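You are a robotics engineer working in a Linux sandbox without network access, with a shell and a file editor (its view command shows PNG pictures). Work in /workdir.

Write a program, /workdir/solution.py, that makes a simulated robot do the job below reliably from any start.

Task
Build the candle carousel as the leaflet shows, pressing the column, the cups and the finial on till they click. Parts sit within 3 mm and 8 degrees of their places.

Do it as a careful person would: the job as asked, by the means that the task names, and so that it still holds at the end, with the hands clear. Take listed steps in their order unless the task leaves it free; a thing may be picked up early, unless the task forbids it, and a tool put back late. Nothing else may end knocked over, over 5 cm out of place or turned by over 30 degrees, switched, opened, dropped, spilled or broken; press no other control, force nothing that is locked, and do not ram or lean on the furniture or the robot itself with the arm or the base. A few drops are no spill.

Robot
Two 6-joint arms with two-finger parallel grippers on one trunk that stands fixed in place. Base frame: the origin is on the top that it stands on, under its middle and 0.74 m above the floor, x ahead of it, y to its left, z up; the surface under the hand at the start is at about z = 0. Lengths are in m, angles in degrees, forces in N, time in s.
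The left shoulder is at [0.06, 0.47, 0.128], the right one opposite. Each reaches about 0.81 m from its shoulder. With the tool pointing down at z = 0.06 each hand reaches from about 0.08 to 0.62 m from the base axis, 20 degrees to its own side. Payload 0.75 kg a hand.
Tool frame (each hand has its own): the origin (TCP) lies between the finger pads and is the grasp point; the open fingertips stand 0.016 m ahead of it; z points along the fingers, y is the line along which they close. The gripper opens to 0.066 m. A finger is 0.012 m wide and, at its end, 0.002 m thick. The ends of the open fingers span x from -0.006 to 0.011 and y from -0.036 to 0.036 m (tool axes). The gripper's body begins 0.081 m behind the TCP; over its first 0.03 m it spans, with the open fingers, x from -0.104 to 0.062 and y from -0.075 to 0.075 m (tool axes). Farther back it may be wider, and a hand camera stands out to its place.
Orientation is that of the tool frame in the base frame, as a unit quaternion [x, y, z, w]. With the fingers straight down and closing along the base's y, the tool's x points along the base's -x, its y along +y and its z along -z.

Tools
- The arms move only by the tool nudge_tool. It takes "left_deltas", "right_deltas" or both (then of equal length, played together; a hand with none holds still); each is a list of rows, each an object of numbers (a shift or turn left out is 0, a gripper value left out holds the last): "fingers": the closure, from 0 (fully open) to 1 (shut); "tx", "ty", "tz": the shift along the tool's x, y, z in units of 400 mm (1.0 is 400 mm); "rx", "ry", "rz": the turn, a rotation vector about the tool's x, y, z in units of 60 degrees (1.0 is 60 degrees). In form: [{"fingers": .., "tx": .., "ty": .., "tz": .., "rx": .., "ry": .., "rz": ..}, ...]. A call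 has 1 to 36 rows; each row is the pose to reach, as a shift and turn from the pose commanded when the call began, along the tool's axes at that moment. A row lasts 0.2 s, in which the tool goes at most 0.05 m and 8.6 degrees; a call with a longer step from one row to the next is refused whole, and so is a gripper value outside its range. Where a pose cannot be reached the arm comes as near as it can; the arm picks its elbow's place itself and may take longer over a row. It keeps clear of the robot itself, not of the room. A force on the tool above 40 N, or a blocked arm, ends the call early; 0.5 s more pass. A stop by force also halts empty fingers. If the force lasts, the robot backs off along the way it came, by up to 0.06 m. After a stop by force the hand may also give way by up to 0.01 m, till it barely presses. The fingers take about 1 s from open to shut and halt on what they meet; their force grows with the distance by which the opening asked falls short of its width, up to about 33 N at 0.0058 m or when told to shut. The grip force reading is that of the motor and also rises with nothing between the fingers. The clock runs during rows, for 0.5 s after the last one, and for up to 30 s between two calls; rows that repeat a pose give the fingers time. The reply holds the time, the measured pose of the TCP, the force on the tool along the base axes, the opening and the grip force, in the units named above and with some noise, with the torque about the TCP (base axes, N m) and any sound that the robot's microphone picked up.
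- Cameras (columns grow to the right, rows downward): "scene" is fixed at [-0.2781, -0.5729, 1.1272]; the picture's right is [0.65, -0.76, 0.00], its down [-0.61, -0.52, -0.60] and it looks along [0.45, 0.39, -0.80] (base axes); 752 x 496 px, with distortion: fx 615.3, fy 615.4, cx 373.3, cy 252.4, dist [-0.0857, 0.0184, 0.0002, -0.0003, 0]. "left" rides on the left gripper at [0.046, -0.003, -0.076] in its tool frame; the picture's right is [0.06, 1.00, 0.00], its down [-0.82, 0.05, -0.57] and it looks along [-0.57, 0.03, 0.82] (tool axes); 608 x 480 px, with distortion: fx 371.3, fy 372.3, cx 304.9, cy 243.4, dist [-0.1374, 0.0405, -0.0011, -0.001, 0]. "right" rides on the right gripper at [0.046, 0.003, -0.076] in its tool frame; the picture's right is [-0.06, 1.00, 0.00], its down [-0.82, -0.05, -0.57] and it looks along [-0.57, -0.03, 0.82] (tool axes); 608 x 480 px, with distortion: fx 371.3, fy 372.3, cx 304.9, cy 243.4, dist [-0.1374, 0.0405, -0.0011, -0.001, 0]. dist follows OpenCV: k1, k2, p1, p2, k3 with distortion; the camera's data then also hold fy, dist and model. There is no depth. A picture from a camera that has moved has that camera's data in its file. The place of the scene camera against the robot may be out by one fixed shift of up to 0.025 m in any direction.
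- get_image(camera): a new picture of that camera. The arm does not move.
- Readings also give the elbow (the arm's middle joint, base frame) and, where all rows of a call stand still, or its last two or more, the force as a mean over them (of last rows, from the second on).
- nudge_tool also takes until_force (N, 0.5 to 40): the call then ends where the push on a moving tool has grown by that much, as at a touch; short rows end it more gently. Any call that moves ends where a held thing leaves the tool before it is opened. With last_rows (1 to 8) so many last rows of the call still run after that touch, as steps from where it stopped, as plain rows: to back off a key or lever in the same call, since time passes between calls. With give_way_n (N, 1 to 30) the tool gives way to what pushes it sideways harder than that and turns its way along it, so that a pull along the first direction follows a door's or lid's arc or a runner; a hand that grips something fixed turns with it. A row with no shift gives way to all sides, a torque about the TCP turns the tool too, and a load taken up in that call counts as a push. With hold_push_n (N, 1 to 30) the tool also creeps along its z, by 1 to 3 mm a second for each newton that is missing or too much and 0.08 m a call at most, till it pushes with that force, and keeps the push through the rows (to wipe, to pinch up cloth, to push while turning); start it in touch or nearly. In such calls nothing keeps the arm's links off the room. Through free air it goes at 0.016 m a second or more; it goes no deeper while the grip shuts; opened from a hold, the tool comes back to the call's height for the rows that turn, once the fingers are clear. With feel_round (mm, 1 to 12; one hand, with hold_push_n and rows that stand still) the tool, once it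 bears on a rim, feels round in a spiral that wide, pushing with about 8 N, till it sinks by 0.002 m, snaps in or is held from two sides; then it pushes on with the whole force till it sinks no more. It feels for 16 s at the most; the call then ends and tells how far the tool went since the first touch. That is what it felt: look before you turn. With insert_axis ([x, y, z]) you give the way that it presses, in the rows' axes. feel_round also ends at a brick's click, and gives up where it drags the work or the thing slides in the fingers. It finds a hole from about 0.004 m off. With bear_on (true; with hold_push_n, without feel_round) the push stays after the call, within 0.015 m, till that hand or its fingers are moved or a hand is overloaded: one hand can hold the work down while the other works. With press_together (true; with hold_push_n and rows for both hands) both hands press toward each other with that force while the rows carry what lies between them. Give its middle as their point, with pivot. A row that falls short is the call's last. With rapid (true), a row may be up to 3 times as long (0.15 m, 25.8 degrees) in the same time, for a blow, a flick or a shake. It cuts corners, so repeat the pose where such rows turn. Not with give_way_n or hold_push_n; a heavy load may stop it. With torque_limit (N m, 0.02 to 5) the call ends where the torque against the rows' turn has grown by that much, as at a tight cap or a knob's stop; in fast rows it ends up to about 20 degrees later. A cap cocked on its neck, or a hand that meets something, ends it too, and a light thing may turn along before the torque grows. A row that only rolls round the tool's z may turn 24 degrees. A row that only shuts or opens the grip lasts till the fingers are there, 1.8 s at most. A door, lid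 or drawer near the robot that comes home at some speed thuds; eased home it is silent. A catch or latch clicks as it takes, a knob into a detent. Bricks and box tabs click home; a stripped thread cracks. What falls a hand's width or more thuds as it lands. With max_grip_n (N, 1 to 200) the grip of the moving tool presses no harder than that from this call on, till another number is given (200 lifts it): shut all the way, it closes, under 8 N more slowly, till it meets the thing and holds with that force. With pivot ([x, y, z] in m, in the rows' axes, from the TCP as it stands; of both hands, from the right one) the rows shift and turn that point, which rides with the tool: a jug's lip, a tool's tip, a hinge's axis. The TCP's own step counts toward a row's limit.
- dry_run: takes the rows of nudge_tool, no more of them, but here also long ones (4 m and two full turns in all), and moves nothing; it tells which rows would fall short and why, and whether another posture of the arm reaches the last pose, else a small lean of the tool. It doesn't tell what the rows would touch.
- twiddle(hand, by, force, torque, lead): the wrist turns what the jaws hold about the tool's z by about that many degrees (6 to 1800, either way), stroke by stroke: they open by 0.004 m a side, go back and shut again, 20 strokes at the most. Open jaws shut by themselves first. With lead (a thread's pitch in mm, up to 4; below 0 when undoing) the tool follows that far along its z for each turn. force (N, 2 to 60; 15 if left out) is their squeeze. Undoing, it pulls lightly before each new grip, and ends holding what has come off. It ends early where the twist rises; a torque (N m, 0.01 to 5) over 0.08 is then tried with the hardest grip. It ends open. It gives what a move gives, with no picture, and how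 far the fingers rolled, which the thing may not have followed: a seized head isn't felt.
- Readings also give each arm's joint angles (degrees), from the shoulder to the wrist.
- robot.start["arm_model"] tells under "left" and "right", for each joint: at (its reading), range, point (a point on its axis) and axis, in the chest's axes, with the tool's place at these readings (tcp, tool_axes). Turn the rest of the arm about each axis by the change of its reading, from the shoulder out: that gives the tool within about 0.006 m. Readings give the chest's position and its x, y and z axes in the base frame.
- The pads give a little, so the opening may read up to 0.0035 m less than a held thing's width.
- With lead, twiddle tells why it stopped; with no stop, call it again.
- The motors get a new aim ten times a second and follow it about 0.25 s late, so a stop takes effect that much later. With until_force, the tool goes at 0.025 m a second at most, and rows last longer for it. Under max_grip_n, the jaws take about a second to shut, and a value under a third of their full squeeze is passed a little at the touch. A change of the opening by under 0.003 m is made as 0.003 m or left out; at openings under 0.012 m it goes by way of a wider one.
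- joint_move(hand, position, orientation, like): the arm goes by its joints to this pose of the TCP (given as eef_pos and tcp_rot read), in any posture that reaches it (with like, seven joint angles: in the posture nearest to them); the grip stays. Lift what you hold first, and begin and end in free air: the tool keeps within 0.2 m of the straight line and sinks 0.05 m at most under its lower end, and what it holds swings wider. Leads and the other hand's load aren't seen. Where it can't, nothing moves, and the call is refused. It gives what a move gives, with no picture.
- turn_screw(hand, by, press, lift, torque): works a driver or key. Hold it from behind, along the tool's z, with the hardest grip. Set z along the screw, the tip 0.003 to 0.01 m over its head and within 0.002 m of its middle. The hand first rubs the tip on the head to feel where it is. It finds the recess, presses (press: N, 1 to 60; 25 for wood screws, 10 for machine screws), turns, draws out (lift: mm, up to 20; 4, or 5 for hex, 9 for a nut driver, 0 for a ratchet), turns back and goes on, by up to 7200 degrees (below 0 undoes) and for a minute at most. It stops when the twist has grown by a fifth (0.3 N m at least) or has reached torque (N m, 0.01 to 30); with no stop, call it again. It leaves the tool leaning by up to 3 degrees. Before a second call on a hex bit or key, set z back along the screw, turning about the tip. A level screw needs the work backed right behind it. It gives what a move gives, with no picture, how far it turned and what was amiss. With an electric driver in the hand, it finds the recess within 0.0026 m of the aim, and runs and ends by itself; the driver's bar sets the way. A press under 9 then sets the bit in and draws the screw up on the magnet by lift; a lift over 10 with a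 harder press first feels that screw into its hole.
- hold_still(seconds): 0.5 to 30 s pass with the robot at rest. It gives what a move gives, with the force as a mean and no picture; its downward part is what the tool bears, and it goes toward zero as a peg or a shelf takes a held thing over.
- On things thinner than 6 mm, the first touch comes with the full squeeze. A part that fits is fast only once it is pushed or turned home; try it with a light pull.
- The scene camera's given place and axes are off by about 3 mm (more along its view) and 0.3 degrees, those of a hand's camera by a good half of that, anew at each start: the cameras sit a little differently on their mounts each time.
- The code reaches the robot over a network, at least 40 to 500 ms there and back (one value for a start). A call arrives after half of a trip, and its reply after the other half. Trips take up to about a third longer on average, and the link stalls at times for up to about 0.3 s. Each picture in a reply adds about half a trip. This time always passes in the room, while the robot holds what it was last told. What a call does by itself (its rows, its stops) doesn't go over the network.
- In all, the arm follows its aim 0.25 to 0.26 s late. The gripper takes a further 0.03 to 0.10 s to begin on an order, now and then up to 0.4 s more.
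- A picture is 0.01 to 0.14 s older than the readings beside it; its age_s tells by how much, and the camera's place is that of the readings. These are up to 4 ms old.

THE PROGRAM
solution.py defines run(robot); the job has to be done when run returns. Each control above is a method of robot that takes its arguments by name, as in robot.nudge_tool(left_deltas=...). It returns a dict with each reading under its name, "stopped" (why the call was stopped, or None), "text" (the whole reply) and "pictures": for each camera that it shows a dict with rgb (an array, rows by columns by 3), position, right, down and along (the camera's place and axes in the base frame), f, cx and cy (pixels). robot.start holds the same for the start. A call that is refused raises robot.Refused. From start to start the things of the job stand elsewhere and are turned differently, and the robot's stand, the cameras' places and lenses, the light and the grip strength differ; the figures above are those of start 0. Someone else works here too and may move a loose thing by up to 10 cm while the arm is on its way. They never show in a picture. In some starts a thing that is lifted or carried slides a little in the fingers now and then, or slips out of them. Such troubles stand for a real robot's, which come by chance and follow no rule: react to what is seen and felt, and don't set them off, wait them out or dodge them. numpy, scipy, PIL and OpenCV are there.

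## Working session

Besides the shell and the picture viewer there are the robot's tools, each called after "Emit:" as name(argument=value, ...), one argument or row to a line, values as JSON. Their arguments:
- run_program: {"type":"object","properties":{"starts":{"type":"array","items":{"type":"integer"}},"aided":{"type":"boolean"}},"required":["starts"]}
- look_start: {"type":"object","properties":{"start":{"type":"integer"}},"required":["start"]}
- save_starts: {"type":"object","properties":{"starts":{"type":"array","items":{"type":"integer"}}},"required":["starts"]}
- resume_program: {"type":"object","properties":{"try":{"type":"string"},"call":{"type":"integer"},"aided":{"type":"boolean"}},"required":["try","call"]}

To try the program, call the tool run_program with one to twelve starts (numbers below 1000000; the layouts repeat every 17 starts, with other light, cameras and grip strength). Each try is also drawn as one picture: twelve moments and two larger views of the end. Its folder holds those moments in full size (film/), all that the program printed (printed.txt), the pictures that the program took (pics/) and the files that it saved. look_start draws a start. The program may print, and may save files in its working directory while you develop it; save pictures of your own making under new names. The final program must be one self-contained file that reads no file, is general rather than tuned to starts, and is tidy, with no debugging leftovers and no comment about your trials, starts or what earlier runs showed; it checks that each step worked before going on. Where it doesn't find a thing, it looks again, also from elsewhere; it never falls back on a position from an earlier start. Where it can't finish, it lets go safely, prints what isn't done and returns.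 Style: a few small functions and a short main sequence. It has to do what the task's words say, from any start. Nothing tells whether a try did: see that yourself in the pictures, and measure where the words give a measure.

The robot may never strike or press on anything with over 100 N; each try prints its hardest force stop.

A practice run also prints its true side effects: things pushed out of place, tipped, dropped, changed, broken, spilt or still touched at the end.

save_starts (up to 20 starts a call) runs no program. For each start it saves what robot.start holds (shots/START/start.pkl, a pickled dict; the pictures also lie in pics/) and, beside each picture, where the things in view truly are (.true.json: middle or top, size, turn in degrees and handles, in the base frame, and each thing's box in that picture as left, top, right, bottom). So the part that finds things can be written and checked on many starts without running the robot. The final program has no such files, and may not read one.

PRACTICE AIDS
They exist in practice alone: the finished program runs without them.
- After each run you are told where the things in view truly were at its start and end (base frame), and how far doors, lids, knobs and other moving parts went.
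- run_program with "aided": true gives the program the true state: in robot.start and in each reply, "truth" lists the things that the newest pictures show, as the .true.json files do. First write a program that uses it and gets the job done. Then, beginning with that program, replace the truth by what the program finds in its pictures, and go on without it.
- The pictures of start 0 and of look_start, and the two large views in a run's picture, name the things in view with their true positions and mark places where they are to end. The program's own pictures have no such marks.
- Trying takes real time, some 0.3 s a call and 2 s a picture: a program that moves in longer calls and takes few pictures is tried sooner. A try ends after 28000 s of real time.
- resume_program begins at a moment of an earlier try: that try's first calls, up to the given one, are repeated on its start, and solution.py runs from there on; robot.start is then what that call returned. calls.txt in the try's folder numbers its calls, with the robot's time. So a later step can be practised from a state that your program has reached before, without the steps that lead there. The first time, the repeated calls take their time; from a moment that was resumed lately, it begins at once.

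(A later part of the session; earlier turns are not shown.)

```bash
sed -n 561,1100p /workdir/solution.py
```

```text
    beyond = view.project(points) + 0.7 * normals
    free = np.ones(len(points), bool)
    for outward, offsets in hulls:
        free &= (beyond @ outward.T - offsets).max(1) > 0
    return points[free], normals[free]


def find_edges(view, likeness, points, normals, polarity, reach):
    """How far out the best edge lies from each outline point, in pixels, and how strong it is."""
    offsets = np.arange(-reach - 2, reach + 2.1, 0.5)
    lines = view.project(points)[:, None] + normals[:, None] * offsets[:, None]
    colours, alike, offsets = sample(view.lab, lines), sample(likeness, lines), offsets[2:-2]
    change = colours[:, :-4] - colours[:, 4:]
    strength = np.maximum(polarity * change[..., 0], 0) if polarity else norm(change, axis=2)
    favour = np.exp(-0.4 * (offsets / reach) ** 2) * (1 if polarity else 1 + 0.8 * (alike[:, :-4] - alike[:, 4:]))
    best, rows = np.clip((strength * favour).argmax(1), 2, len(offsets) - 3), np.arange(len(points))
    before, peak, after = (strength[rows, best + step] for step in (-2, 0, 2))
    return offsets[best] + np.clip(0.5 * (before - after) / np.minimum(before - 2 * peak + after, -1e-6), -1, 1), peak


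def edge_clues(view, members, screens, reach):
    """Visible outline points of (kind, pose) pairs with their normals, gaps to the nearest edge and polarity."""
    cover = view.cover(screens + [piece for kind, pose in members for piece in placed(pose, kind.pieces)])
    clues, total = [np.zeros((0, 8))], 1
    for kind, pose in members:
        for pieces, polarity in [(kind.pieces, 0), (kind.bright, 1), (kind.dark, -1)]:
            points, normals = outline(view, placed(pose, pieces))
            pixels = view.project(points)
            shown = view.shows(pixels) & (view.at(cover, pixels + 2.5 * normals) < points[:, 2] + 1.5 * MM)
            points, normals, total = points[shown], normals[shown], total + len(points) * (not polarity)
            if len(points):
                gaps, strengths = find_edges(view, view.likeness(kind), points, normals, polarity, reach)
                clues.append(np.c_[points, normals, gaps, strengths, np.full(len(gaps), polarity)])
    return np.concatenate(clues), total


def fit_outlines(views, members, frame, spread, reaches, screens=(), mark_weight=1):
    """Finds the motion that lays the outlines of (kind, pose) pairs on the edges in the pictures.

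    spread tells how far they may be out: shifts in millimetres and turns in degrees about the frame's axes.
    Gives the motion, the share of the visible outline that was found, and the share that is visible."""
    spread, state = np.array(spread) * [MM, MM, MM, 1, 1, 1], np.zeros(7)

    def change(values):
        return frame @ motion(values[:6] * spread) @ inv(frame)

    for reach in reaches:
        nudges = np.array([change(state + 0.01 * unit) for unit in np.eye(7)[:6]]) @ inv(change(state))
        moved, rows, total = [(kind, change(state) @ pose) for kind, pose in members], [], 0
        for view in views:
            clues, count = edge_clues(view, moved, list(screens), reach)
            points, normals, gaps, strengths, marks = np.split(clues, [3, 5, 6, 7], axis=1)
            slopes = ((view.project(apply(nudges, points)) - view.project(points)) * normals).sum(2).T / 0.01
            rows.append(np.c_[slopes, 0.3 * (marks == 0), gaps, (strengths > 2.5) * np.where(marks, mark_weight, 1)])
            total += count
        slopes, gaps, weights = np.split(np.concatenate(rows), [7, 8], axis=1)
        gaps, weights, step = gaps[:, 0] - slopes[:, 6] * state[6], weights[:, 0], np.zeros(7)
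        for width in np.linspace(reach, 0.4 * reach, 5):
            trust = weights / (1 + ((gaps - slopes @ step) / width) ** 2) ** 2 / (0.7 * reach) ** 2
            step = np.linalg.solve(slopes.T * trust @ slopes + np.eye(7), slopes.T * trust @ gaps - state)
        state += step
    found = (abs(gaps - slopes @ step) < 1) & (weights > 0)
    return change(state), found.sum() / max(len(found), 20), np.count_nonzero(slopes[:, 6]) / total


def fit_pose(views, kind, pose, spread, reaches=(8, 5, 3, 2, 2), screens=()):
    """Fits one part about its middle; gives its pose and the shares of its outline found and visible."""
    middle = shift(*apply(pose, [kind.middle])[0])
    change, share, shown = fit_outlines(views, [(kind, pose)], middle, spread, reaches, screens)
    return change @ pose, share, shown


def at_rest(kind, rest, yaw):
    """The pose of a part that lies in one of its ways with its middle over the origin."""
    lean, spin, height = rest
    pose = turn("z", yaw) @ turn("y", lean) @ turn("z", spin) @ shift(*-kind.middle)
    return shift(z=height - apply(pose, kind.corners)[:, 2].min()) @ pose


def guesses(view, kind, rests, floor):
    """Rough poses at which the part's outline encloses its colour, the best first."""
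    likeness, found = view.likeness(kind), []
    patches = cv2.morphologyEx(((likeness > 0.5) & (view.clear > 0)).astype(np.uint8), cv2.MORPH_OPEN, np.ones((3, 3)))
    _, labels, stats, centres = cv2.connectedComponentsWithStats(cv2.dilate(patches, np.ones((5, 5))))
    rests = [at_rest(kind, rest, yaw) for rest in rests
             for yaw in np.arange(0, 360 if rest[0] % 180 else kind.period or 1, 10)]
    for label in 1 + np.flatnonzero(stats[1:, 4] > 250):
        seeds = np.argwhere(labels[::3, ::3] == label)[:, ::-1] * 3.0
        for rest in rests:
            height = floor + apply(rest, [kind.middle])[0, 2]
            centre = view.on_plane(centres[[label]], height)[0]
            if norm(centre - view.pose[:3, 3]) > 0.55:
                break
            points, normals = outline(view, placed(shift(*centre[:2], floor) @ rest, kind.body))
            picks = np.linspace(0, len(points) - 1, 40).astype(int)
            rim = seeds[:, None] + view.project(points[picks]) - centres[label]
            shown = view.shows(rim)
            contrast = sample(likeness, rim - 3 * normals[picks]) - sample(likeness, rim + 4 * normals[picks])
            scores = (contrast * shown).sum(1) / np.maximum(shown.sum(1), 32)
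            for best in np.argsort(-scores)[:30]:
                if scores[best] > 0.35:
                    found.append((scores[best], shift(*view.on_plane(seeds[[best]], height)[0, :2], floor) @ rest))
    return distinct(kind, found, 0.8)


def distinct(kind, scored, alike=-2):
    """Of (score, pose) pairs, the best ones that lie apart or whose axes are less alike than this."""
    kept = []
    for score, pose in sorted(scored, key=lambda pair: -pair[0]):
        if all(norm(apply(pose - other, [kind.middle])[0, :2]) > 0.025 or pose[:3, 2] @ other[:3, 2] < alike
               for _, other in kept):
            kept.append((score, pose))
    return kept


def sightings(view, kind, rests, floor=0.009):
    """(score, pose) of each part of one kind that a picture seems to show."""
    found = []
    for score, guess in guesses(view, kind, rests, floor)[:14]:
        pose, share, shown = fit_pose([view], kind, guess, UNKNOWN)
        if share > 0.6 and shown > 0.5:
            found.append((share * shown + 0.3 * score, pose))
    return found


def confirmed(views, kind, found):
    """Poses of the sightings that hold up in all pictures, the surest first; upside down is the less likely."""
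    poses = []
    for score, pose in distinct(kind, found, 0.8):
        shares = np.array([view.shows(view.project(apply(pose, kind.corners))).mean() for view in views])
        seeing = [view for view, share in zip(views, shares) if share >= min(0.6, shares.max())]
        pose, share, _ = fit_pose(seeing, kind, pose, UNKNOWN, reaches=(10, 8, 5, 3, 2, 2))
        share = max(share, np.mean([fit_pose([view], kind, pose, FAMILIAR, (2,))[1] for view in seeing]) - 0.15)
        if share > 0.6 and score + share > 1.4:
            poses.append((score + share - 0.1 * (tilt(pose) > 150), pose))
    return [pose for _, pose in distinct(kind, poses)]


# ---------------------------------------------------------------- planning

PARKED = np.array([0.0, -45, 120, 0, 90, 0])
ROOMY, TIGHT = 10 * MM, 2 * MM


def fingers_and(load, opening):
    return np.concatenate(both_fingers(FINGER_SKIN, opening) + ([load.skin()] if load else []))


class Relief:
    """Height maps of what stands on the table, without the fan and with it, in cells of one millimetre."""

    CORNER, CELLS, FAN = np.array([0, -0.7]), np.array([750, 1400]), 0.175

    def __init__(self, pieces, floor, leaflet):
        slope = 1.9 * (np.arange(self.CELLS[0]) * MM - leaflet)
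        self.heights = np.full((2, *self.CELLS[::-1]), floor, np.float32)
        posts = [ring(radius, height, 12) + [x, y, 0] for x, y, radius, height in
                 [(0.02, 0, 0.06, 1), (0.06, 0.47, 0.1, 0.17), (0.06, -0.47, 0.1, 0.17)]]
        for piece in sorted(pieces + posts, key=lambda piece: piece[:, 2].max()):
            outline = cv2.convexHull(((piece[:, :2] - self.CORNER) / MM).round().astype(np.int32))
            for heights in self.heights[int(piece[:, 2].min() > self.FAN):]:
                cv2.fillConvexPoly(heights, outline, float(max(piece[:, 2].max(), floor)))
        self.heights = np.maximum(self.heights, slope.astype(np.float32))
        self.grown = {}

    def under(self, points, margin):
        if margin not in self.grown:
            kernel = np.ones((2 * round(margin / MM) + 1,) * 2)
            self.grown[margin] = np.array([cv2.dilate(heights, kernel) for heights in self.heights])
        x, y = np.moveaxis(np.clip((points[..., :2] - self.CORNER) / MM + 0.5, 0, self.CELLS - 1).astype(int), -1, 0)
        return self.grown[margin][(points[..., 2] > self.FAN - margin).astype(int), y, x]

    def clears(self, points, margin):
        return np.all(points[..., 2] > self.under(points, margin) + margin, -1)

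    def admits(self, arm, joints, opening, margin=ROOMY, load=None):
        """Which of these joint angles are within range and keep the arm and its load off everything."""
        joints = np.atleast_2d(joints)
        free = in_range(joints) & (wrist_ahead(joints) > 0.05)
        frames = arm.frames(joints[free])
        free[free] = (self.clears(apply(frames[:, -1], fingers_and(load, opening)), margin)
                      & self.clears(apply(frames[:, -1], HAND_SKIN), min(ROOMY, 2.5 * margin))
                      & self.clears(apply(frames[:, 2], FOREARM_SKIN), ROOMY))
        return free


def joint_effort(joints, other):
    return norm((joints - other) * [2, 2, 1.5, 1, 1, 0.6], axis=-1)


def travel(arm, relief, goal):
    """Moves to joint angles, straight if it can, else by raised detours; from a cramped place, by a quick way out."""
    arm.resume_aim()
    start, opening, dice = np.clip(arm.joints(), *JOINT_RANGE), arm.read("opening"), np.random.default_rng(0)
    routes, load = [np.array([start, goal])], arm.load
    for size in np.linspace(2, 35, 250):
        detours = start + np.outer(np.sort(dice.random(2)), goal - start)
        detours += size * (dice.normal(0, 0.5, (2, 6)) * [0.5, 1, 1, 1, 1, 1] - [0, 0.7, 0, 0, 0, 0])
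        routes.append(np.vstack([start, np.clip(detours, *JOINT_RANGE), goal]))
    for margin, escape in [(2 * ROOMY, 0), (ROOMY, 0), (TIGHT, 0), (TIGHT, 5), (TIGHT, 15)]:
        for route in routes:
            path = subdivide(route, 1.5)
            heights, gone = arm.frames(path)[:, -1, 2, 3], joint_effort(path, start)
            ends = np.minimum(gone - escape, joint_effort(path, goal)) < 8
            if (heights.min() > min(heights[0] - 0.005, heights[-1] - 0.005, 0.12)
                    and relief.admits(arm, path[~ends][::4], opening, margin, load).all()
                    and relief.admits(arm, path[~ends], opening, margin, load).all()
                    and relief.admits(arm, path[ends & (gone > escape)][:-1], opening, TIGHT, load).all()):
                return arm.follow(path[1:], rest=1)
    raise Setback(f"the {arm.side} arm has no free way")


def viewpoints(arm, point, distance, azimuths, slants):
    """Joint angles from which the camera sees a point, just above the gap between the fingers."""
    sight = arm.lens() @ turn("x", 10) @ shift(z=distance)
    tools = pointing_down(azimuths, slants - 25)
    tools[:, :3, 3] = point - tools[:, :3, :3] @ sight[:3, 3]
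    return arm.solve(tools)


def look_at(arm, relief, point, distance, skip=0):
    """Takes a picture of a point from above; skip asks for another side than the handiest."""
    azimuths, slants = np.mgrid[0:360:15, -40:41:10].reshape(2, -1)
    joints = viewpoints(arm, point, distance, azimuths, slants)
    usable = np.flatnonzero(relief.admits(arm, joints, arm.read("opening"), 2 * ROOMY))
    if not len(usable):
        raise Setback(f"the {arm.side} arm cannot look there")
    costs = joint_effort(joints[usable], arm.joints()) + 4 * abs(slants[usable])
    travel(arm, relief, joints[usable[np.argsort(costs)[7 * skip % len(usable)]]])
    return arm.look()


# ------------------------------------------------------------- calibration

def match_pins(view, spots, yaw):
    """Finds the star's pin pattern, turned about as yaw says: its pose, pin numbers and pixels."""
    places = view.on_plane(spots, BOARD + PIN_TOPS[1, 2])
    best = None
    for centre, outer in itertools.product(view.on_plane(spots, BOARD + PIN_TOPS[0, 2]), places):
        scale = norm((outer - centre)[:2]) / 0.084
        if abs(scale - 1) < 0.2:
            star = shift(*centre[:2], BOARD) @ turn("z", yaw + wrap(heading(outer - centre) - yaw, 72))
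            gaps = norm(apply(star, PIN_TOPS * scale)[:, None, :2] - places[:, :2], axis=2)
            seen = np.flatnonzero(gaps.min(1) < 0.018)
            score = len(seen) - 20 * gaps.min(1)[seen].sum()
            if len(seen) >= 4 and (best is None or score > best[0]):
                best = score, star, seen, spots[gaps.argmin(1)[seen]]
    return best and best[1:]


def fit_calibration(arms, views, matches, star):
    """Adjusts the arms' errors, the views' poses and the star's pose to the pins matched."""
    def adopt(values):
        for arm, errors in zip(arms, values[3:].reshape(len(arms), -1)):
            arm.errors = errors * ERROR_SPREAD
            own = [view for view in views if view.arm is arm]
            for view, camera in zip(own, arm.true_camera(np.array([view.given for view in own]))):
                view.pose = camera
        return star @ shift(*values[:2] * 0.01) @ turn("z", values[2])

    def misfits(values):
        tops = apply(adopt(values), PIN_TOPS)
        gaps = [(view.project(tops[match[0]]) - match[1]).ravel() for view, match in zip(views, matches) if match]
        return np.concatenate(gaps + [0.3 * values[3:]])

    values = np.zeros(3 + len(arms) * len(ERROR_SPREAD))
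    for loss in ("soft_l1", "cauchy"):
        values = least_squares(misfits, values, loss=loss, max_nfev=40).x
    return adopt(values)


def spot_star(arms, relief):
    for skip, y, arm in itertools.product(range(3), (0, 0.12, -0.12), arms):
        view = look_at(arm, relief, [0.3, y, 0.04], 0.3, skip)
        match = match_pins(view, pin_spots(view), 0)
        if match and len(match[1]) >= 5:
            return match[0], arm
        travel(arm, relief, PARKED)
    raise Setback("the star base is not to be seen")


def varied_viewpoints(arm, relief, point, count, seed):
    dice = np.random.default_rng(seed)
    joints = np.concatenate([viewpoints(arm, point, distance, dice.uniform(0, 360, 200), dice.uniform(-45, 45, 200))
                             for distance in (0.22, 0.26, 0.31)])
    joints = joints[relief.admits(arm, joints, 0.066, 2 * ROOMY) & (joints[:, 4] > 20)]
    chosen = [0]
    while len(chosen) < count:
        chosen.append(joint_effort(joints[:, None], joints[chosen]).min(1).argmax())
    return sorted(joints[chosen], key=lambda angles: angles[5])


def calibrate(arms, relief, seed):
    """Learns how each arm truly stands from many views of the star's pins; gives the star's pose."""
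    star, first = spot_star(arms, relief)
    views = []
    for arm, count in [(first, 12), (arms[arms[0] is first], 12), (first, 1)]:
        for joints in varied_viewpoints(arm, relief, star[:3, 3] + [0, 0, 0.03], count, seed):
            travel(arm, relief, joints)
            views.append(arm.look())
        travel(arm, relief, PARKED)
    for arm in arms:
        arm.align([view for view in views if view.arm is arm])
    spots = [pin_spots(view) for view in views]
    matches = [match_pins(view, own, heading(star[:, 0])) for view, own in zip(views, spots)]
    star = fit_calibration(arms, views, [match and match[1:] for match in matches], star)
    matches = []
    for view, own in zip(views, spots):
        gaps = norm(view.project(apply(star, PIN_TOPS))[:, None] - np.r_[own, [[-99, -99]]], axis=2)
        seen = np.flatnonzero(gaps.min(1) < 2.5)
        matches.append((seen, own[gaps.argmin(1)[seen]]) if len(seen) >= 3 else None)
    if not matches[-1] or max(matches[:12].count(None), matches[12:].count(None)) > 5:
        raise Setback("the views of the star base do not agree")
    star = fit_calibration(arms, views, matches, star)
    for arm in arms:
        arm.jaws = arm.jaws @ shift(*fingertip_offset([view for view in views if view.arm is arm]))
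    return star


# ------------------------------------------------------------ the workshop

STOCK = {COLUMN: 1, CUP: 5, CANDLE: 5, HUB: 1, VANE: 6, FINIAL: 1}
BOARD_EDGES, LEAFLET = (-0.122, 0.2), 0.213     # along x from the star's place on the board
RACK_TOP = 0.0407                               # height of the slots in the vanes' racks
DROOP = 2.6                                     # how far a vane hangs in its hole, and the hub tips under a push


class Part:
    """A part or the seat for one; with a host, it moves along with that."""

    def __init__(self, kind, offset, host=None):
        self.kind, self.offset, self.host = kind, offset, host

    @property
    def pose(self):
        return self.host.pose @ self.offset if self.host else self.offset

    @pose.setter
    def pose(self, pose):
        self.offset = inv(self.host.pose) @ pose if self.host else pose

    def middle(self):
        return apply(self.pose, [self.kind.middle])[0]

    def pieces(self):
        return placed(self.pose, self.kind.pieces + self.kind.bright)

    def skin(self):
        return apply(self.pose, self.kind.skin)

    def floor(self):
        """The height that the fingers have to keep clear of; by a thin vane they may graze the table."""
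        return min(BOARD, self.skin()[:, 2].min()) - 3.2 * MM * (self.kind is VANE)

    def is_racked(self):
        return self.kind in (CANDLE, VANE) and tilt(self.pose) < 20

    def rides_on(self, other):
        return self is other or (self.host is not None and self.host.rides_on(other))


def leaflet_steps(star):
    """The seats on the star base, step by step."""
    column = Part(COLUMN, shift(z=0.022), star)
    cups = [Part(CUP, shift(*top[:2], 0.022), star) for top in PIN_TOPS[1:]]
    hub = Part(HUB, shift(z=0.152), column)
    return [[column], cups, [Part(CANDLE, shift(z=0.0135), cup) for cup in cups], [hub],
            [Part(VANE, hole @ turn("y", DROOP), hub) for hole in HUB_HOLES], [Part(FINIAL, shift(z=0.034), hub)]]


def loose_part(kind, pose):
    """A part at this pose; a round one is turned so that its y axis is level."""
    levelled = shift(*pose[:3, 3]) @ turn("z", heading(pose[:, 2])) @ turn("y", tilt(pose))
    return Part(kind, pose if kind.period else levelled)


def racks_under(parts):
    """The racks that hold the rows of standing candles and vanes."""
    racks = []
    for one, other in itertools.combinations([part for part in parts if part.is_racked()], 2):
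        along = (other.pose - one.pose)[:2, 3]
        if one.kind is other.kind and norm(along) < 0.07:
            corners = box((-24, norm(along) / MM + 24), (-24, 24), (0, 38))
            racks.append(apply(shift(*one.pose[:2, 3]) @ turn("z", heading(along)), corners))
    return racks


def slots_under(parts):
    """The rack slots that hold the standing vanes."""
    return [Part(SLOT, shift(*part.pose[:2, 3], RACK_TOP) @ turn("z", heading(part.pose[:, 0])))
            for part in parts if part.kind is VANE and part.is_racked()]


class Workshop:
    """The two arms and all that is known of the things on the table."""

    def __init__(self, robot):
        self.arms, self.busy = [Arm(robot, "left"), Arm(robot, "right")], None
        self.star = Part(STAR, np.eye(4))
        self.steps = leaflet_steps(self.star)
        self.loose, self.built, self.racks, self.slots = [], [], [], []
        self.kit = np.array([0.26, 0])      # where the star stood at first
        self.trouble_spot, self.stumbles, self.dice = None, 0, np.random.default_rng(0)

    def pieces(self, without=()):
        parts = [part for part in self.loose + self.built if part not in without]
        return self.racks + [piece for part in parts for piece in part.pieces()]

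    def relief(self, without=(), floor=BOARD):
        return Relief(self.pieces(without), floor, self.kit[0] + LEAFLET)

    def lookout(self):
        """A relief that leaves room for things which are not known, or not where they were."""
        towers = [ring(0.05, part.skin()[:, 2].max(), 12) + [*part.middle()[:2], 0] for part in self.built]
        return Relief(towers + self.pieces(), 0.11, self.kit[0] + LEAFLET)

    def use(self, arm):
        """Parks the other arm, so that only one at a time is over the work."""
        if self.busy not in (arm, None):
            travel(self.busy, self.relief(), PARKED)
            arm.aim_known = False       # a stop of one arm shifts the aims of both
        self.busy = arm

    def look(self, point, skip=0, side=None):
        """Takes a picture of a point with an empty hand, by preference the one on that side."""
        arm = min(self.arms, key=lambda arm: (arm.load is not None, arm.sign * (side or point[1])))
        self.use(arm)
        return look_at(arm, self.lookout(), point, 0.3, skip)

    def missing(self, kind):
        return STOCK[kind] - sum(part.kind is kind for part in self.loose + self.built + [
            arm.load for arm in self.arms if arm.load])

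    def free(self, seats):
        return [seat for seat in seats if seat not in self.built]

    def stands(self, kind):
        """The empty rack slots, in which a vane can stand upright to be gripped anew."""
        return [Part(VANE, turn("z", yaw) @ turn("y", DROOP), slot) for yaw in (0, 180) for slot in self.slots
                if kind is VANE and all(norm((slot.pose - part.pose)[:3, 3]) > 0.015 for part in self.loose)]

    def due(self, kind):
        """The loose parts to go on with: those that lie amiss on the star base come first, and so do the vanes
        for the arm with the longer way, which needs room in the fan."""
        parts, (x, y) = [part for part in self.loose if part.kind is kind], self.star.pose[:2, 3]
        amiss = [part for part in parts if norm(part.pose[:2, 3] - [x, y]) < 0.1 and part.pose[2, 3] > 0.028]
        far = [part for part in parts if kind is VANE and (part.pose[1, 3] - y) * y < 0 and part.is_racked()]
        return (amiss or far or parts) if self.stumbles % 3 < 2 else parts


def search_spots(shop):
    """Points to look at and from which side, those round the place of the last trouble first."""
    spots = [np.array([x, shop.kit[1] + y, 0.03]) for y in (0.07, 0.2, 0.33, -0.07, -0.2, -0.33, -0.44)
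             for x in shop.kit[0] + np.array([-0.09, 0.11])]
    if shop.trouble_spot is not None:
        near = np.r_[shop.trouble_spot[:2], 0.03]
        yield from [(near, 0), (near, 3)]
        spots.sort(key=lambda spot: norm(spot - near))
    for skip, spot in itertools.product(range(3), spots):
        yield spot + [0.02 * skip, 0.04 * (skip % 2), 0], skip


def search(shop):
    """Looks over the table, from other sides if need be, till no part is missing."""
    views, found, known = [], {kind: [] for kind in STOCK if shop.missing(kind)}, list(shop.loose)
    for spot, skip in search_spots(shop):
        if len(views) != 1 and not any(shop.missing(kind) for kind in found):
            return
        with contextlib.suppress(Setback):
            views.append(shop.look(spot, skip, -spot[1] if skip == 2 else None))
            views[-1].shades = range(1 + skip % 2)
            for piece in sum([part.pieces() for part in known + shop.built[1:]], shop.racks if skip % 2 else []):
                views[-1].hide(piece)
            shop.loose = list(known)
            for kind in found:
                found[kind] += sightings(views[-1], kind, kind.rests)
                for floor in (0.009, 0.035) if skip or shop.trouble_spot is not None else ():
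                    found[kind] += sightings(views[-1], kind, kind.tumbles + kind.teeters, floor)
                for part in [loose_part(kind, pose) for pose in confirmed(views, kind, found[kind])]:
                    if shop.missing(kind) and part.middle()[0] < shop.kit[0] + LEAFLET + 0.02 and all(
                            norm(part.middle() - other.middle()) > 0.02 for other in shop.loose + shop.built[1:]):
                        shop.loose.append(part)


# ------------------------------------------------------------ choosing moves

@dataclass
class Handling:
    """How a kind of part is taken and fitted."""
    holds: tuple        # millimetres along its axis where the pads take it, and ahead of the tool's origin
    width: float        # its thickness there
    leans: tuple        # angles between the fingers and its axis at which it can be fitted, the best first
    entry: float        # how far above its seat it first touches
    inside: float       # and below which it has surely found its hole
    pushes: tuple       # newtons that are added to the touch: outside the hole and in it
    clicks: bool = False


LEANS = (0, -15, 15, -30, 30, -45, 45, -60, 60)
HANDLING = {
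    COLUMN: Handling(((80, 7), (88, 7), (80, 10), (92, 10), (68, 10), (105, 10)), 0.018,
                     (-60, -52, -68, -45, -76, -85), 0.014, 0.01, (5, 45), True),
    CUP: Handling(((24, 9), (5, 10)), 0.0214, LEANS[:7], 0.008, 0.0079, (10, 45), True),
    CANDLE: Handling(((50, 8), (50, 15)), 0.014, LEANS, 0.0155, 0.01, (2.5, 5)),
    HUB: Handling(((28, 9),), 0.018, LEANS[:7], 0.028, 0.02, (2.5, 7.5)),
    VANE: Handling(((19.5, 11), (19, 15), (21.5, 12), (-9.5, 14.5)), 0.011,
                   LEANS + (-68, 68, -75, 75), 0.016, 0.0105, (2.5, 7.5)),
    FINIAL: Handling(((18.2, 10),), 0.022, LEANS + (-52, 52, -68, 68), 0.008, 0.0045, (2.5, 2.5), True),
}
PAD, CAMERA = np.array([0.0028, 0, 0.011]), np.array([0.046, 0, -0.076])    # in the tool frame
SLACK, STAND_OFF, LIFT = 0.014, 0.055, 0.04
HANDY = 4       # the cost below which a move is made at once,
REGRIP = 20     # that of one more stop on the way,
UNFIT = 100     # and that of a grip in which a part cannot be fitted


def fingers_fit(kind, tool):
    points = apply(tool, np.concatenate(both_fingers(skin([FINGER], 2 * MM), HANDLING[kind].width + 3 * MM)))
    hulls = [ConvexHull(piece).equations for piece in kind.pieces]
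    return all((points @ hull[:, :3].T + hull[:, 3]).max(1).min() > 0 for hull in hulls)


@functools.cache
def grips(kind):
    """Tool poses in a part's frame, by hold and lean, then by turns that look the same, then by the others.

    Their ranks are worse where the camera looks along the part's axis or a vane's blade hides its peg."""
    how, tools, ranks = HANDLING[kind], [], []
    spins = np.arange(0, 360, 90 if kind is VANE else 15).reshape(int(360 / (kind.period or 15)), -1)
    for (number, (height, depth)), lean in itertools.product(enumerate(how.holds), {*how.leans, *range(-165, 181, 15)}):
        tools.append(shift(z=height * MM) @ pointing_down(spins, lean) @ shift(-PAD[0], 0, -depth * MM))
        x, y, z = apply(tools[-1][0], [CAMERA])[:, 0].T
        blind = np.clip(1.5 - np.hypot(x, y) / abs(z) / 0.25, 0, 1)
        rank = 0.15 * number + (0.1 * how.leans.index(lean) if lean in how.leans and height > 0 else UNFIT)
        rank += 3 * np.maximum(blind, x > 0.01) if kind is VANE else 0.7 * blind
        ranks.append(np.where([fingers_fit(kind, tool) for tool in tools[-1][0]], rank, np.inf))
    usable = np.isfinite(ranks).any(1)
    return np.array(tools)[usable], np.array(ranks)[usable]
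```

```bash
sed -n 1101,1450p /workdir/solution.py
```

```text
def awkwardness(arm, relief, kind, tools, slack=SLACK, margin=TIGHT):
    """What it costs to take or leave a part with each of these tool poses; infinite if it cannot be done."""
    shape, tools, opening = tools.shape[:-2], tools.reshape(-1, 4, 4), HANDLING[kind].width + slack
    joints = arm.solve(tools)
    usable, room = abs(tools[:, 2, 1]) < 0.35, np.full(joints.shape, np.inf)
    for poses in (tools, tools @ shift(z=-0.02), tools @ shift(z=-STAND_OFF), shift(z=LIFT) @ tools):
        angles = arm.solve(poses)
        usable[usable] = relief.admits(arm, angles[usable], opening, margin)
        usable &= abs(angles - joints).max(1) < 40
        room = np.minimum(room, np.minimum(angles - JOINT_RANGE[0], JOINT_RANGE[1] - angles))
    costs = np.maximum(0, 1 - room / [10, 10, 20, 60, 20, 15]) ** 2 @ [1, 1, 2.5, 1, 1, 1] + 6 * abs(tools[:, 2, 1])
    costs += 2 * (room.min(1) < 4)
    for more, cost in [(4 * MM, 0.8), (8 * MM, 0.4)]:
        costs[usable] += cost * ~relief.admits(arm, arm.solve(shift(z=more) @ tools[usable]), opening, more)
    return np.where(usable, costs, np.inf).reshape(shape)


def grip_costs(shop, part, gone=None):
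    """The awkwardness of every grip on a part, for both arms; after setbacks, tight ones and chance come in."""
    relief, tools = shop.relief([part, gone], part.floor()), part.pose @ grips(part.kind)[0]
    costs = np.array([awkwardness(arm, relief, part.kind, tools) for arm in shop.arms])
    if shop.stumbles and part in shop.loose:
        tight = [awkwardness(arm, relief, part.kind, tools, SLACK / 2, 0) for arm in shop.arms]
        costs = np.minimum(costs, np.add(tight, HANDY))
    return costs + 0.6 * max(shop.stumbles - 1, 0) * shop.dice.random(costs.shape)


def placing_costs(shop, arm, place):
    """The awkwardness of leaving the load at a place as it is held, for its turns that look the same; and those."""
    spins = turn("z", np.arange(0, 360, place.kind.period or 5))
    relief, tools = shop.relief(floor=place.floor()), place.pose @ spins @ inv(arm.load.pose)
    return np.minimum(awkwardness(arm, relief, place.kind, tools),
                      awkwardness(arm, relief, place.kind, tools, SLACK / 3, 0) + 1), spins


def best_move(kind, taking, leaving, fitting=True):
    """The cost, arm number and grip of the handiest way to bring a part from one place to another."""
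    tools, ranks = grips(kind)
    ranks = np.where(np.isfinite(ranks) & (not fitting), 0, np.where(ranks < UNFIT, ranks, np.inf))
    costs = taking + (leaving.min(2) + ranks)[:, :, None]
    best = np.unravel_index(costs.argmin(), costs.shape)
    return costs[best], best[0], tools[best[1:]]


def resting_places(shop, part):
    """Free places on the board where a part could be laid down, in random order but the roomy ones first."""
    kind, relief = part.kind, shop.relief([part], 0)
    for margin in [2 * ROOMY] * 1200 + [ROOMY] * (6000 if kind is COLUMN else 600):
        x, y, yaw = shop.dice.uniform([BOARD_EDGES[0], -0.3, 0], [BOARD_EDGES[1], 0.3, 360])
        rest = kind.tumbles[shop.dice.integers(len(kind.tumbles))]
        place = loose_part(kind, shift(*shop.kit + [x, y], BOARD) @ at_rest(kind, rest, yaw))
        span = place.skin()[:, 0] - shop.kit[0]
        if (BOARD_EDGES[0] + margin < span.min() and span.max() < BOARD_EDGES[1] - margin
                and relief.under(place.skin(), margin).max() < 0.005):
            yield place


def detour(shop, later, part, seat, to_beat):
    """The first move of the best way to a part's seat that leads over places where it is gripped anew.

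    later is the workshop as it will be when the part goes on. Gives the place, the arm's number and the grip."""
    kind, taking, leaving = part.kind, grip_costs(shop, part), grip_costs(later, seat, part)
    places = itertools.chain(shop.stands(kind), resting_places(later, part)) if np.isfinite(taking).any() else ()
    moves, stops, firsts, rests = [], [], [], []
    for place in itertools.islice(places, 120):
        costs, fitting = grip_costs(later, place, part), place.host is not None
        first, *move = best_move(kind, taking, costs if later is shop else grip_costs(shop, place, part), fitting)
        moves.append((place, *move))
        stops.append((costs, fitting))
        firsts.append(first + 3 * norm(place.middle() - part.middle()) + (not fitting))
        rests.append(best_move(kind, costs, leaving)[0])
        if np.sum(np.add(firsts, rests) < REGRIP) > 11:
            break
    if min(np.add(firsts, rests), default=0) > REGRIP and to_beat > REGRIP:
        hops = np.array([[best_move(kind, one, *other)[0] + REGRIP for other in stops] for one, _ in stops])
        for _ in range(3):
            rests = np.minimum(rests, (hops + rests).min(1))
    totals = np.add(firsts, rests)
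    return moves[totals.argmin()] if min(totals, default=np.inf) < to_beat else None


def next_move(shop, seats):
    """Picks a loose part, where it goes, the arm's number and the grip; the hardest move comes first.

    Gives None if the parts lie so that no hand can bring one there."""
    kind = seats[0].kind
    parts = shop.due(kind)
    if not parts:
        raise Setback(f"no {kind.name} is to be seen")
    taking = [grip_costs(shop, part) for part in parts]
    leaving = [grip_costs(shop, seat, parts[0] if len(parts) == 1 else None) for seat in seats]
    moves = [[best_move(kind, one, other) for other in leaving] for one in taking]
    costs = np.minimum([[move[0] for move in row] for row in moves], UNFIT)
    pairs = zip(*linear_sum_assignment(costs))
    for p, s in sorted(pairs, key=lambda pair: (kind is VANE and costs[pair] > HANDY, -costs[pair])):
        if move := costs[p, s] > HANDY and detour(shop, shop, parts[p], seats[s], costs[p, s] + 1):
            return parts[p], *move
        if costs[p, s] < UNFIT:
            return parts[p], seats[s], *moves[p][s][1:]
    if not shop.stumbles or np.isinf(leaving).all():
        raise Setback(f"no hand can bring a {kind.name} to its seat")


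def best_shove(shop, part):
    """The arm and its tool poses before and after a push that brings a part to where it is easier to take."""
    points, slack, options = part.skin(), -HANDLING[part.kind].width, [(UNFIT, None, None, None)]
    middle = (part.middle() + apply(part.pose, [[0, 0, HANDLING[part.kind].holds[0][0] * MM]])[0]) / 2
    low, before, after = points[:, 2].min(), shop.relief(floor=part.floor()), shop.relief([part], part.floor())
    postures = pointing_down(*np.mgrid[0:360:30, -60:61:15].reshape(2, -1)) @ shift(-PAD[0], 0, -0.016)
    for bearing, length in shop.dice.uniform([0, 0.025], [360, 0.1], (50, 2)):
        way = turn("z", bearing)[:3, :3]
        along, across, _ = ((points - middle) @ way).T
        start, goal = middle + way[:, 0] * (along[abs(across) < 0.012].min() - SLACK), shift(*way[:, 0] * length)
        swept = np.concatenate(np.linspace(points, apply(goal, points), 5)[1:])
        meets_board = low < BOARD / 2 and swept[:, 0].max() > shop.kit[0] + BOARD_EDGES[0] and way[0, 0] > -0.2
        if meets_board or np.ptp(along) > np.ptp(across) + 0.04 or after.under(swept, 0).max() > low + 5 * MM:
            continue
        tools = shift(*start[:2], low + 6 * MM) @ postures
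        ends = goal @ shift(*way[:, 0] * SLACK) @ tools
        then = min(grip_costs(shop, Part(part.kind, goal @ part.pose), part).min() + 20 * length, REGRIP)
        for arm in shop.arms:
            costs = awkwardness(arm, before, part.kind, tools, slack) + awkwardness(arm, after, part.kind, ends, slack)
            options.append((costs.min() + then, arm, tools[costs.argmin()], ends[costs.argmin()]))
    return min(options, key=lambda option: option[0])[1:]


def finial_moves(shop):
    """A move that brings the finial to a handier place, if the fan or the leaflet would be in the way later."""
    *steps, vanes, (seat,) = shop.steps
    later, between = copy.copy(shop), [Part(VANE, turn("z", 30) @ vane.offset, vane.host) for vane in vanes]
    later.built = [shop.star] + sum(steps, vanes) + between
    for part in shop.due(FINIAL):
        cost = best_move(FINIAL, grip_costs(later, part), grip_costs(later, seat))[0]
        if move := cost > HANDY and detour(shop, later, part, seat, min(cost + 1, REGRIP)):
            yield part, *move


def fan_turn(shop, seats):
    """By how much the hub has to be turned for a vane to go in handily."""
    hub, offset, costs = seats[0].host, seats[0].host.offset, {}
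    holding = [arm for arm in shop.arms if arm.load and arm.load.kind is VANE]
    taking = [grip_costs(shop, part) for part in shop.due(VANE) if not holding]
    for angle in sorted(range(-180, 180, 15), key=abs):
        hub.offset = offset @ turn("z", angle)
        leaving = np.min([grip_costs(shop, seat) for seat in seats], axis=0) if taking else None
        costs[angle] = min([best_move(VANE, one, leaving)[0] for one in taking] + [UNFIT] + [
            placing_costs(shop, arm, seat)[0].min() for arm in holding for seat in seats])
        if costs[0] < HANDY:
            break
    hub.offset = offset
    risks = {angle: min(max(costs.get(wrap(angle + step), 0) for step in (-15, 15)), 10) for angle in costs}
    return min(costs, key=lambda angle: costs[angle] + abs(angle) / 90 + bool(angle) * 0.3 * risks[angle])


# --------------------------------------------------------- looking closely

NEAR_REACHES = (16, 10, 6, 4, 3, 2, 2)          # how far edges are sought in close views, pixels, round by round
HOST_SPREAD = {STAR: (3, 3, 1, 0.1, 0.1, 2), CUP: (0.7, 0.7, 0.3, 0.5, 0.5, 0),
               COLUMN: (0.5, 0.5, 0.5, 1, 1, 0), HUB: (1.5, 1.5, 1.5, 2, 2, 10), SLOT: (3, 3, 0.5, 0, 0, 1)}


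def open_wide(arm, relief):
    """Opens the fingers as far as there is room, for a better view."""
    for opening in (0.066, 0.054, 0.044):
        if relief.admits(arm, arm.joints(), opening, 3 * TIGHT)[0]:
            return arm.set_opening(opening)


def refit(shop, part, views):
    """Updates a loose part's pose from close by; it counts as missing if the last picture lacks it."""
    screens = shop.pieces([part])
    pose, _, _ = fit_pose(views, part.kind, part.pose, FAMILIAR, NEAR_REACHES, screens)
    _, share, _ = fit_pose(views[-1:], part.kind, pose, FAMILIAR, (3, 2), screens)
    if share < 0.55:
        shop.loose.remove(part)
        raise Setback(f"a {part.kind.name} is not where it was")
    part.pose = loose_part(part.kind, pose).pose


def refit_host(shop, host, views):
    """Updates the pose of a built part together with all that rides on it."""
    fan = shop.steps[3][0]
    group = [part for part in shop.built + shop.slots if part.rides_on(host) and part.rides_on(fan) == (host is fan)]
    frame, fits = host.pose, []
    for swing in sorted(range(-180, 180, 12), key=abs) if host.kind is HUB else (0,):
        start = frame @ turn("z", swing) @ inv(frame)
        change, share, shown = fit_outlines(views, [(part.kind, start @ part.pose) for part in group], frame,
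                                            HOST_SPREAD[host.kind], NEAR_REACHES[1:], shop.pieces(group), 3)
        fits.append((share - abs(swing) / 2000, shown, change @ start @ host.pose))
        if share > 0.62:
            break
    share, shown, pose = max(fits, key=lambda fit: fit[0])
    if share < 0.45 and shown > 0.05:
        raise Setback(f"the {host.kind.name} is not where it was")
    host.pose = pose


def squared(kind, held):
    """The pose in the hand that a part takes when the pads close on it."""
    axis = held[:3, 2]
    swing = np.cross(axis, axis * [1, 0, 1] / norm(axis[::2]))
    centre = apply(held, apply(inv(held), [PAD]) * [0, 0, 1])[0]
    held = shift(*centre * [1, 0, 1]) @ motion(np.r_[0, 0, 0, np.degrees(swing)]) @ shift(*-centre) @ held
    return held @ turn("z", wrap(heading(held[1, :2]), 90)) if kind is VANE else held


def has_load(arm):
    return arm.read("opening") > HANDLING[arm.load.kind].width - 7 * MM


def check_hold(arm):
    """Measures how the load lies in the hand; gives the picture with the load masked."""
    kind = arm.load.kind
    if not has_load(arm):
        raise Setback(f"the {kind.name} is not in the hand")
    view, fits, held = arm.look(), [], squared(kind, arm.load.pose)
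    tool = view.pose @ inv(arm.lens())
    frame = tool @ shift(*PAD) @ turn("y", np.degrees(np.arctan2(held[0, 2], held[2, 2])))
    for slide, swing in itertools.product((0, -5, 5, -10, 10, 16, -16, 22), (0, 12, -12, 25, -25)):
        pose = frame @ shift(z=slide * MM) @ turn("y", swing) @ inv(frame) @ tool @ held
        spread = (1.5, 0.2, 1.5, 0.7, 3, 1 if kind.period else 0)
        change, share, shown = fit_outlines([view], [(kind, pose)], frame, spread, NEAR_REACHES)
        fits.append((share * min(1, 1.1 * shown / fits[0][1]) - 0.12 if fits else share, shown + 0.01, change @ pose))
        if fits[-1][0] > 0.75:
            break
    share, _, pose = max(fits, key=lambda fit: fit[0])
    arm.load.pose, arm.hold_known = inv(tool) @ pose, bool(share > 0.35)
    for piece in placed(pose, kind.pieces):
        view.hide(piece)
    return view


def sits_in(seat, pose, leeway):
    off = inv(seat.pose) @ pose
    return norm(off[:3, 3]) < leeway and tilt(off) < 10


def examine(shop, seat, views, leeway):
    """Notes whether a part sits in this seat, lies there amiss or is not there."""
    screens = shop.pieces([seat])
    pose, share, shown = fit_pose(views, seat.kind, seat.pose, FAMILIAR, NEAR_REACHES, screens)
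    there = share > (0.4 if seat in shop.built else 0.62)
    amiss = HANDLING[seat.kind].clicks or not sits_in(seat, pose, leeway)
    if shown > 0.2 and seat in shop.built and (not there or (amiss and share > 0.62)):
        shop.built.remove(seat)
    if shown > 0.2 and there and shop.missing(seat.kind) and seat not in shop.built:
        shop.loose.append(loose_part(seat.kind, pose)) if amiss else shop.built.append(seat)


# ------------------------------------------------------- taking and fitting

CAPTURE = 1.6 * MM      # how far a peg may be off its hole
OVERSHOOT = 7 * MM      # how far the hand may pass its goal before the part is taken to have slid in it
DRIFT = 2 * MM          # how far the hand may stray after the touch before the part is taken to tip over in it
HARDEST_PUSH = 33       # newtons
FORK, FORK_OPENING = np.array([0.0028, 0, 0.006]), 0.013    # where the finial's tip lies between pressing fingers


def nearest_grip(part, tool, grip):
    """The tool pose for a grip, turned about a round part's axis to lie nearest to the given one."""
    tools = part.pose @ turn("z", np.arange(0, 360, part.kind.period or 1)) @ grip
    return tools[norm(rotation_vector(inv(tool) @ tools), axis=1).argmin()]


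def close_in(arm, tool):
    arm.settle(tool @ shift(z=-0.017), within=1.5 * MM)
    arm.glide(tool @ shift(z=-0.003), 0.25)
    arm.settle(tool, within=0.8 * MM)
    if norm((arm.tool() - tool)[:3, 3]) > 4 * MM:
        raise Setback(f"the {arm.side} hand does not get to its place")


def open_round(arm, relief, kind, joints):
    """Opens the fingers enough for a part, less generously where room is short."""
    opening = HANDLING[kind].width + SLACK
    arm.set_opening(opening if relief.admits(arm, joints, opening, 0)[0] else opening - SLACK / 2)


def foot_share(arm):
    """How much of the outline of the load's lower end the camera sees."""
    view, kind = check_hold(arm), arm.load.kind
    pose = view.pose @ inv(arm.lens()) @ arm.load.pose
    points, normals = outline(view, placed(pose, kind.pieces))
    foot = apply(inv(pose), points)[:, 2] < kind.corners[:, 2].min() + 0.012
    _, strengths = find_edges(view, view.likeness(kind), points[foot], normals[foot], 0, 3)
    return np.mean(strengths > 2.5)


def take(shop, arm, part, grip):
    """Picks a loose part up; if it sticks in its rack and lifts that too, both are set down again."""
    tool, relief = part.pose @ grip, shop.relief([part], part.floor())
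    travel(arm, shop.relief(), arm.solve(tool @ shift(z=-STAND_OFF)))
    open_wide(arm, relief)
    views = [arm.look()]
    refit(shop, part, views)
    open_round(arm, relief, part.kind, arm.solve(tool))
    arm.glide(nearest_grip(part, tool, grip) @ shift(z=-0.022))
    refit(shop, part, views + [arm.look()])
    tool = nearest_grip(part, tool, grip)
    close_in(arm, tool)
    shop.loose.remove(part)
    arm.load, arm.clicked = Part(part.kind, squared(part.kind, inv(arm.tool()) @ part.pose)), False
    arm.set_opening(0)
    arm.glide(shift(z=LIFT) @ tool, 0.25)
    if part.is_racked() and foot_share(arm) < 0.4:
        arm.glide(tool, 0.15)
        let_go(arm, relief)
        raise Setback(f"a {part.kind.name} sticks in its rack")


def withdraw(arm):
    """Draws the hand back along its fingers, as far as the arm lets it."""
    tools = np.array([arm.tool() @ shift(z=-share * STAND_OFF) for share in np.linspace(1, 0.3, 8)])
    arm.glide(tools[in_range(arm.solve(tools), 2).argmax()], 0.3)


def let_go(arm, relief):
    kind, arm.load = arm.load.kind, None
    open_round(arm, relief, kind, arm.joints())
    withdraw(arm)


def best_place(shop, arm, places):
    """The first of these places that the arm can bring its load to, with the handiest turn about its axis."""
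    for place in places:
        costs, spins = placing_costs(shop, arm, place)
        if np.isfinite(costs.min()):
            return place, spins[costs.argmin()]
    raise Setback(f"the {arm.load.kind.name} cannot be set down as it is held")


def spy_on_host(shop, arm, seat, tool, view):
    """Moves to where the camera sees the seat and its host past the fingers and the load."""
    steps = shop.dice.uniform([-70, -90, -90, 0, -35, 0], [20, 90, 20, 0, 15, 0], (600, 6)) * shop.dice.random((600, 1))
    tools = np.array([tool @ motion(step * [MM, MM, MM, 1, 1, 1]) for step in steps])
    rim = apply(seat.pose, np.r_[ring(0.016, 0, 12), ring(0.004, HANDLING[seat.kind].entry, 12)])
    host, relief, joints, merit = seat.host.skin()[::5], shop.relief(), arm.solve(tools), -norm(steps, axis=1) / 400
    for index, camera in enumerate(tools @ arm.lens()):
        view.pose = camera
        merit[index] += 0.7 * view.shows(view.project(rim)).mean() + view.shows(view.project(host)).mean()
    merit[~in_range(joints, -6)] -= 0.5
    merit[~relief.admits(arm, joints, arm.read("opening"), ROOMY, arm.load)] = -np.inf
    if np.isinf(merit.max()):
        raise Setback(f"the seat of the {seat.kind.name} cannot be looked at")
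    travel(arm, relief, joints[merit.argmax()])


def sink(arm, how, tip, goal):
    """Lowers a point of the tool to the goal, steering while it is free and pressing where it is held up.
```

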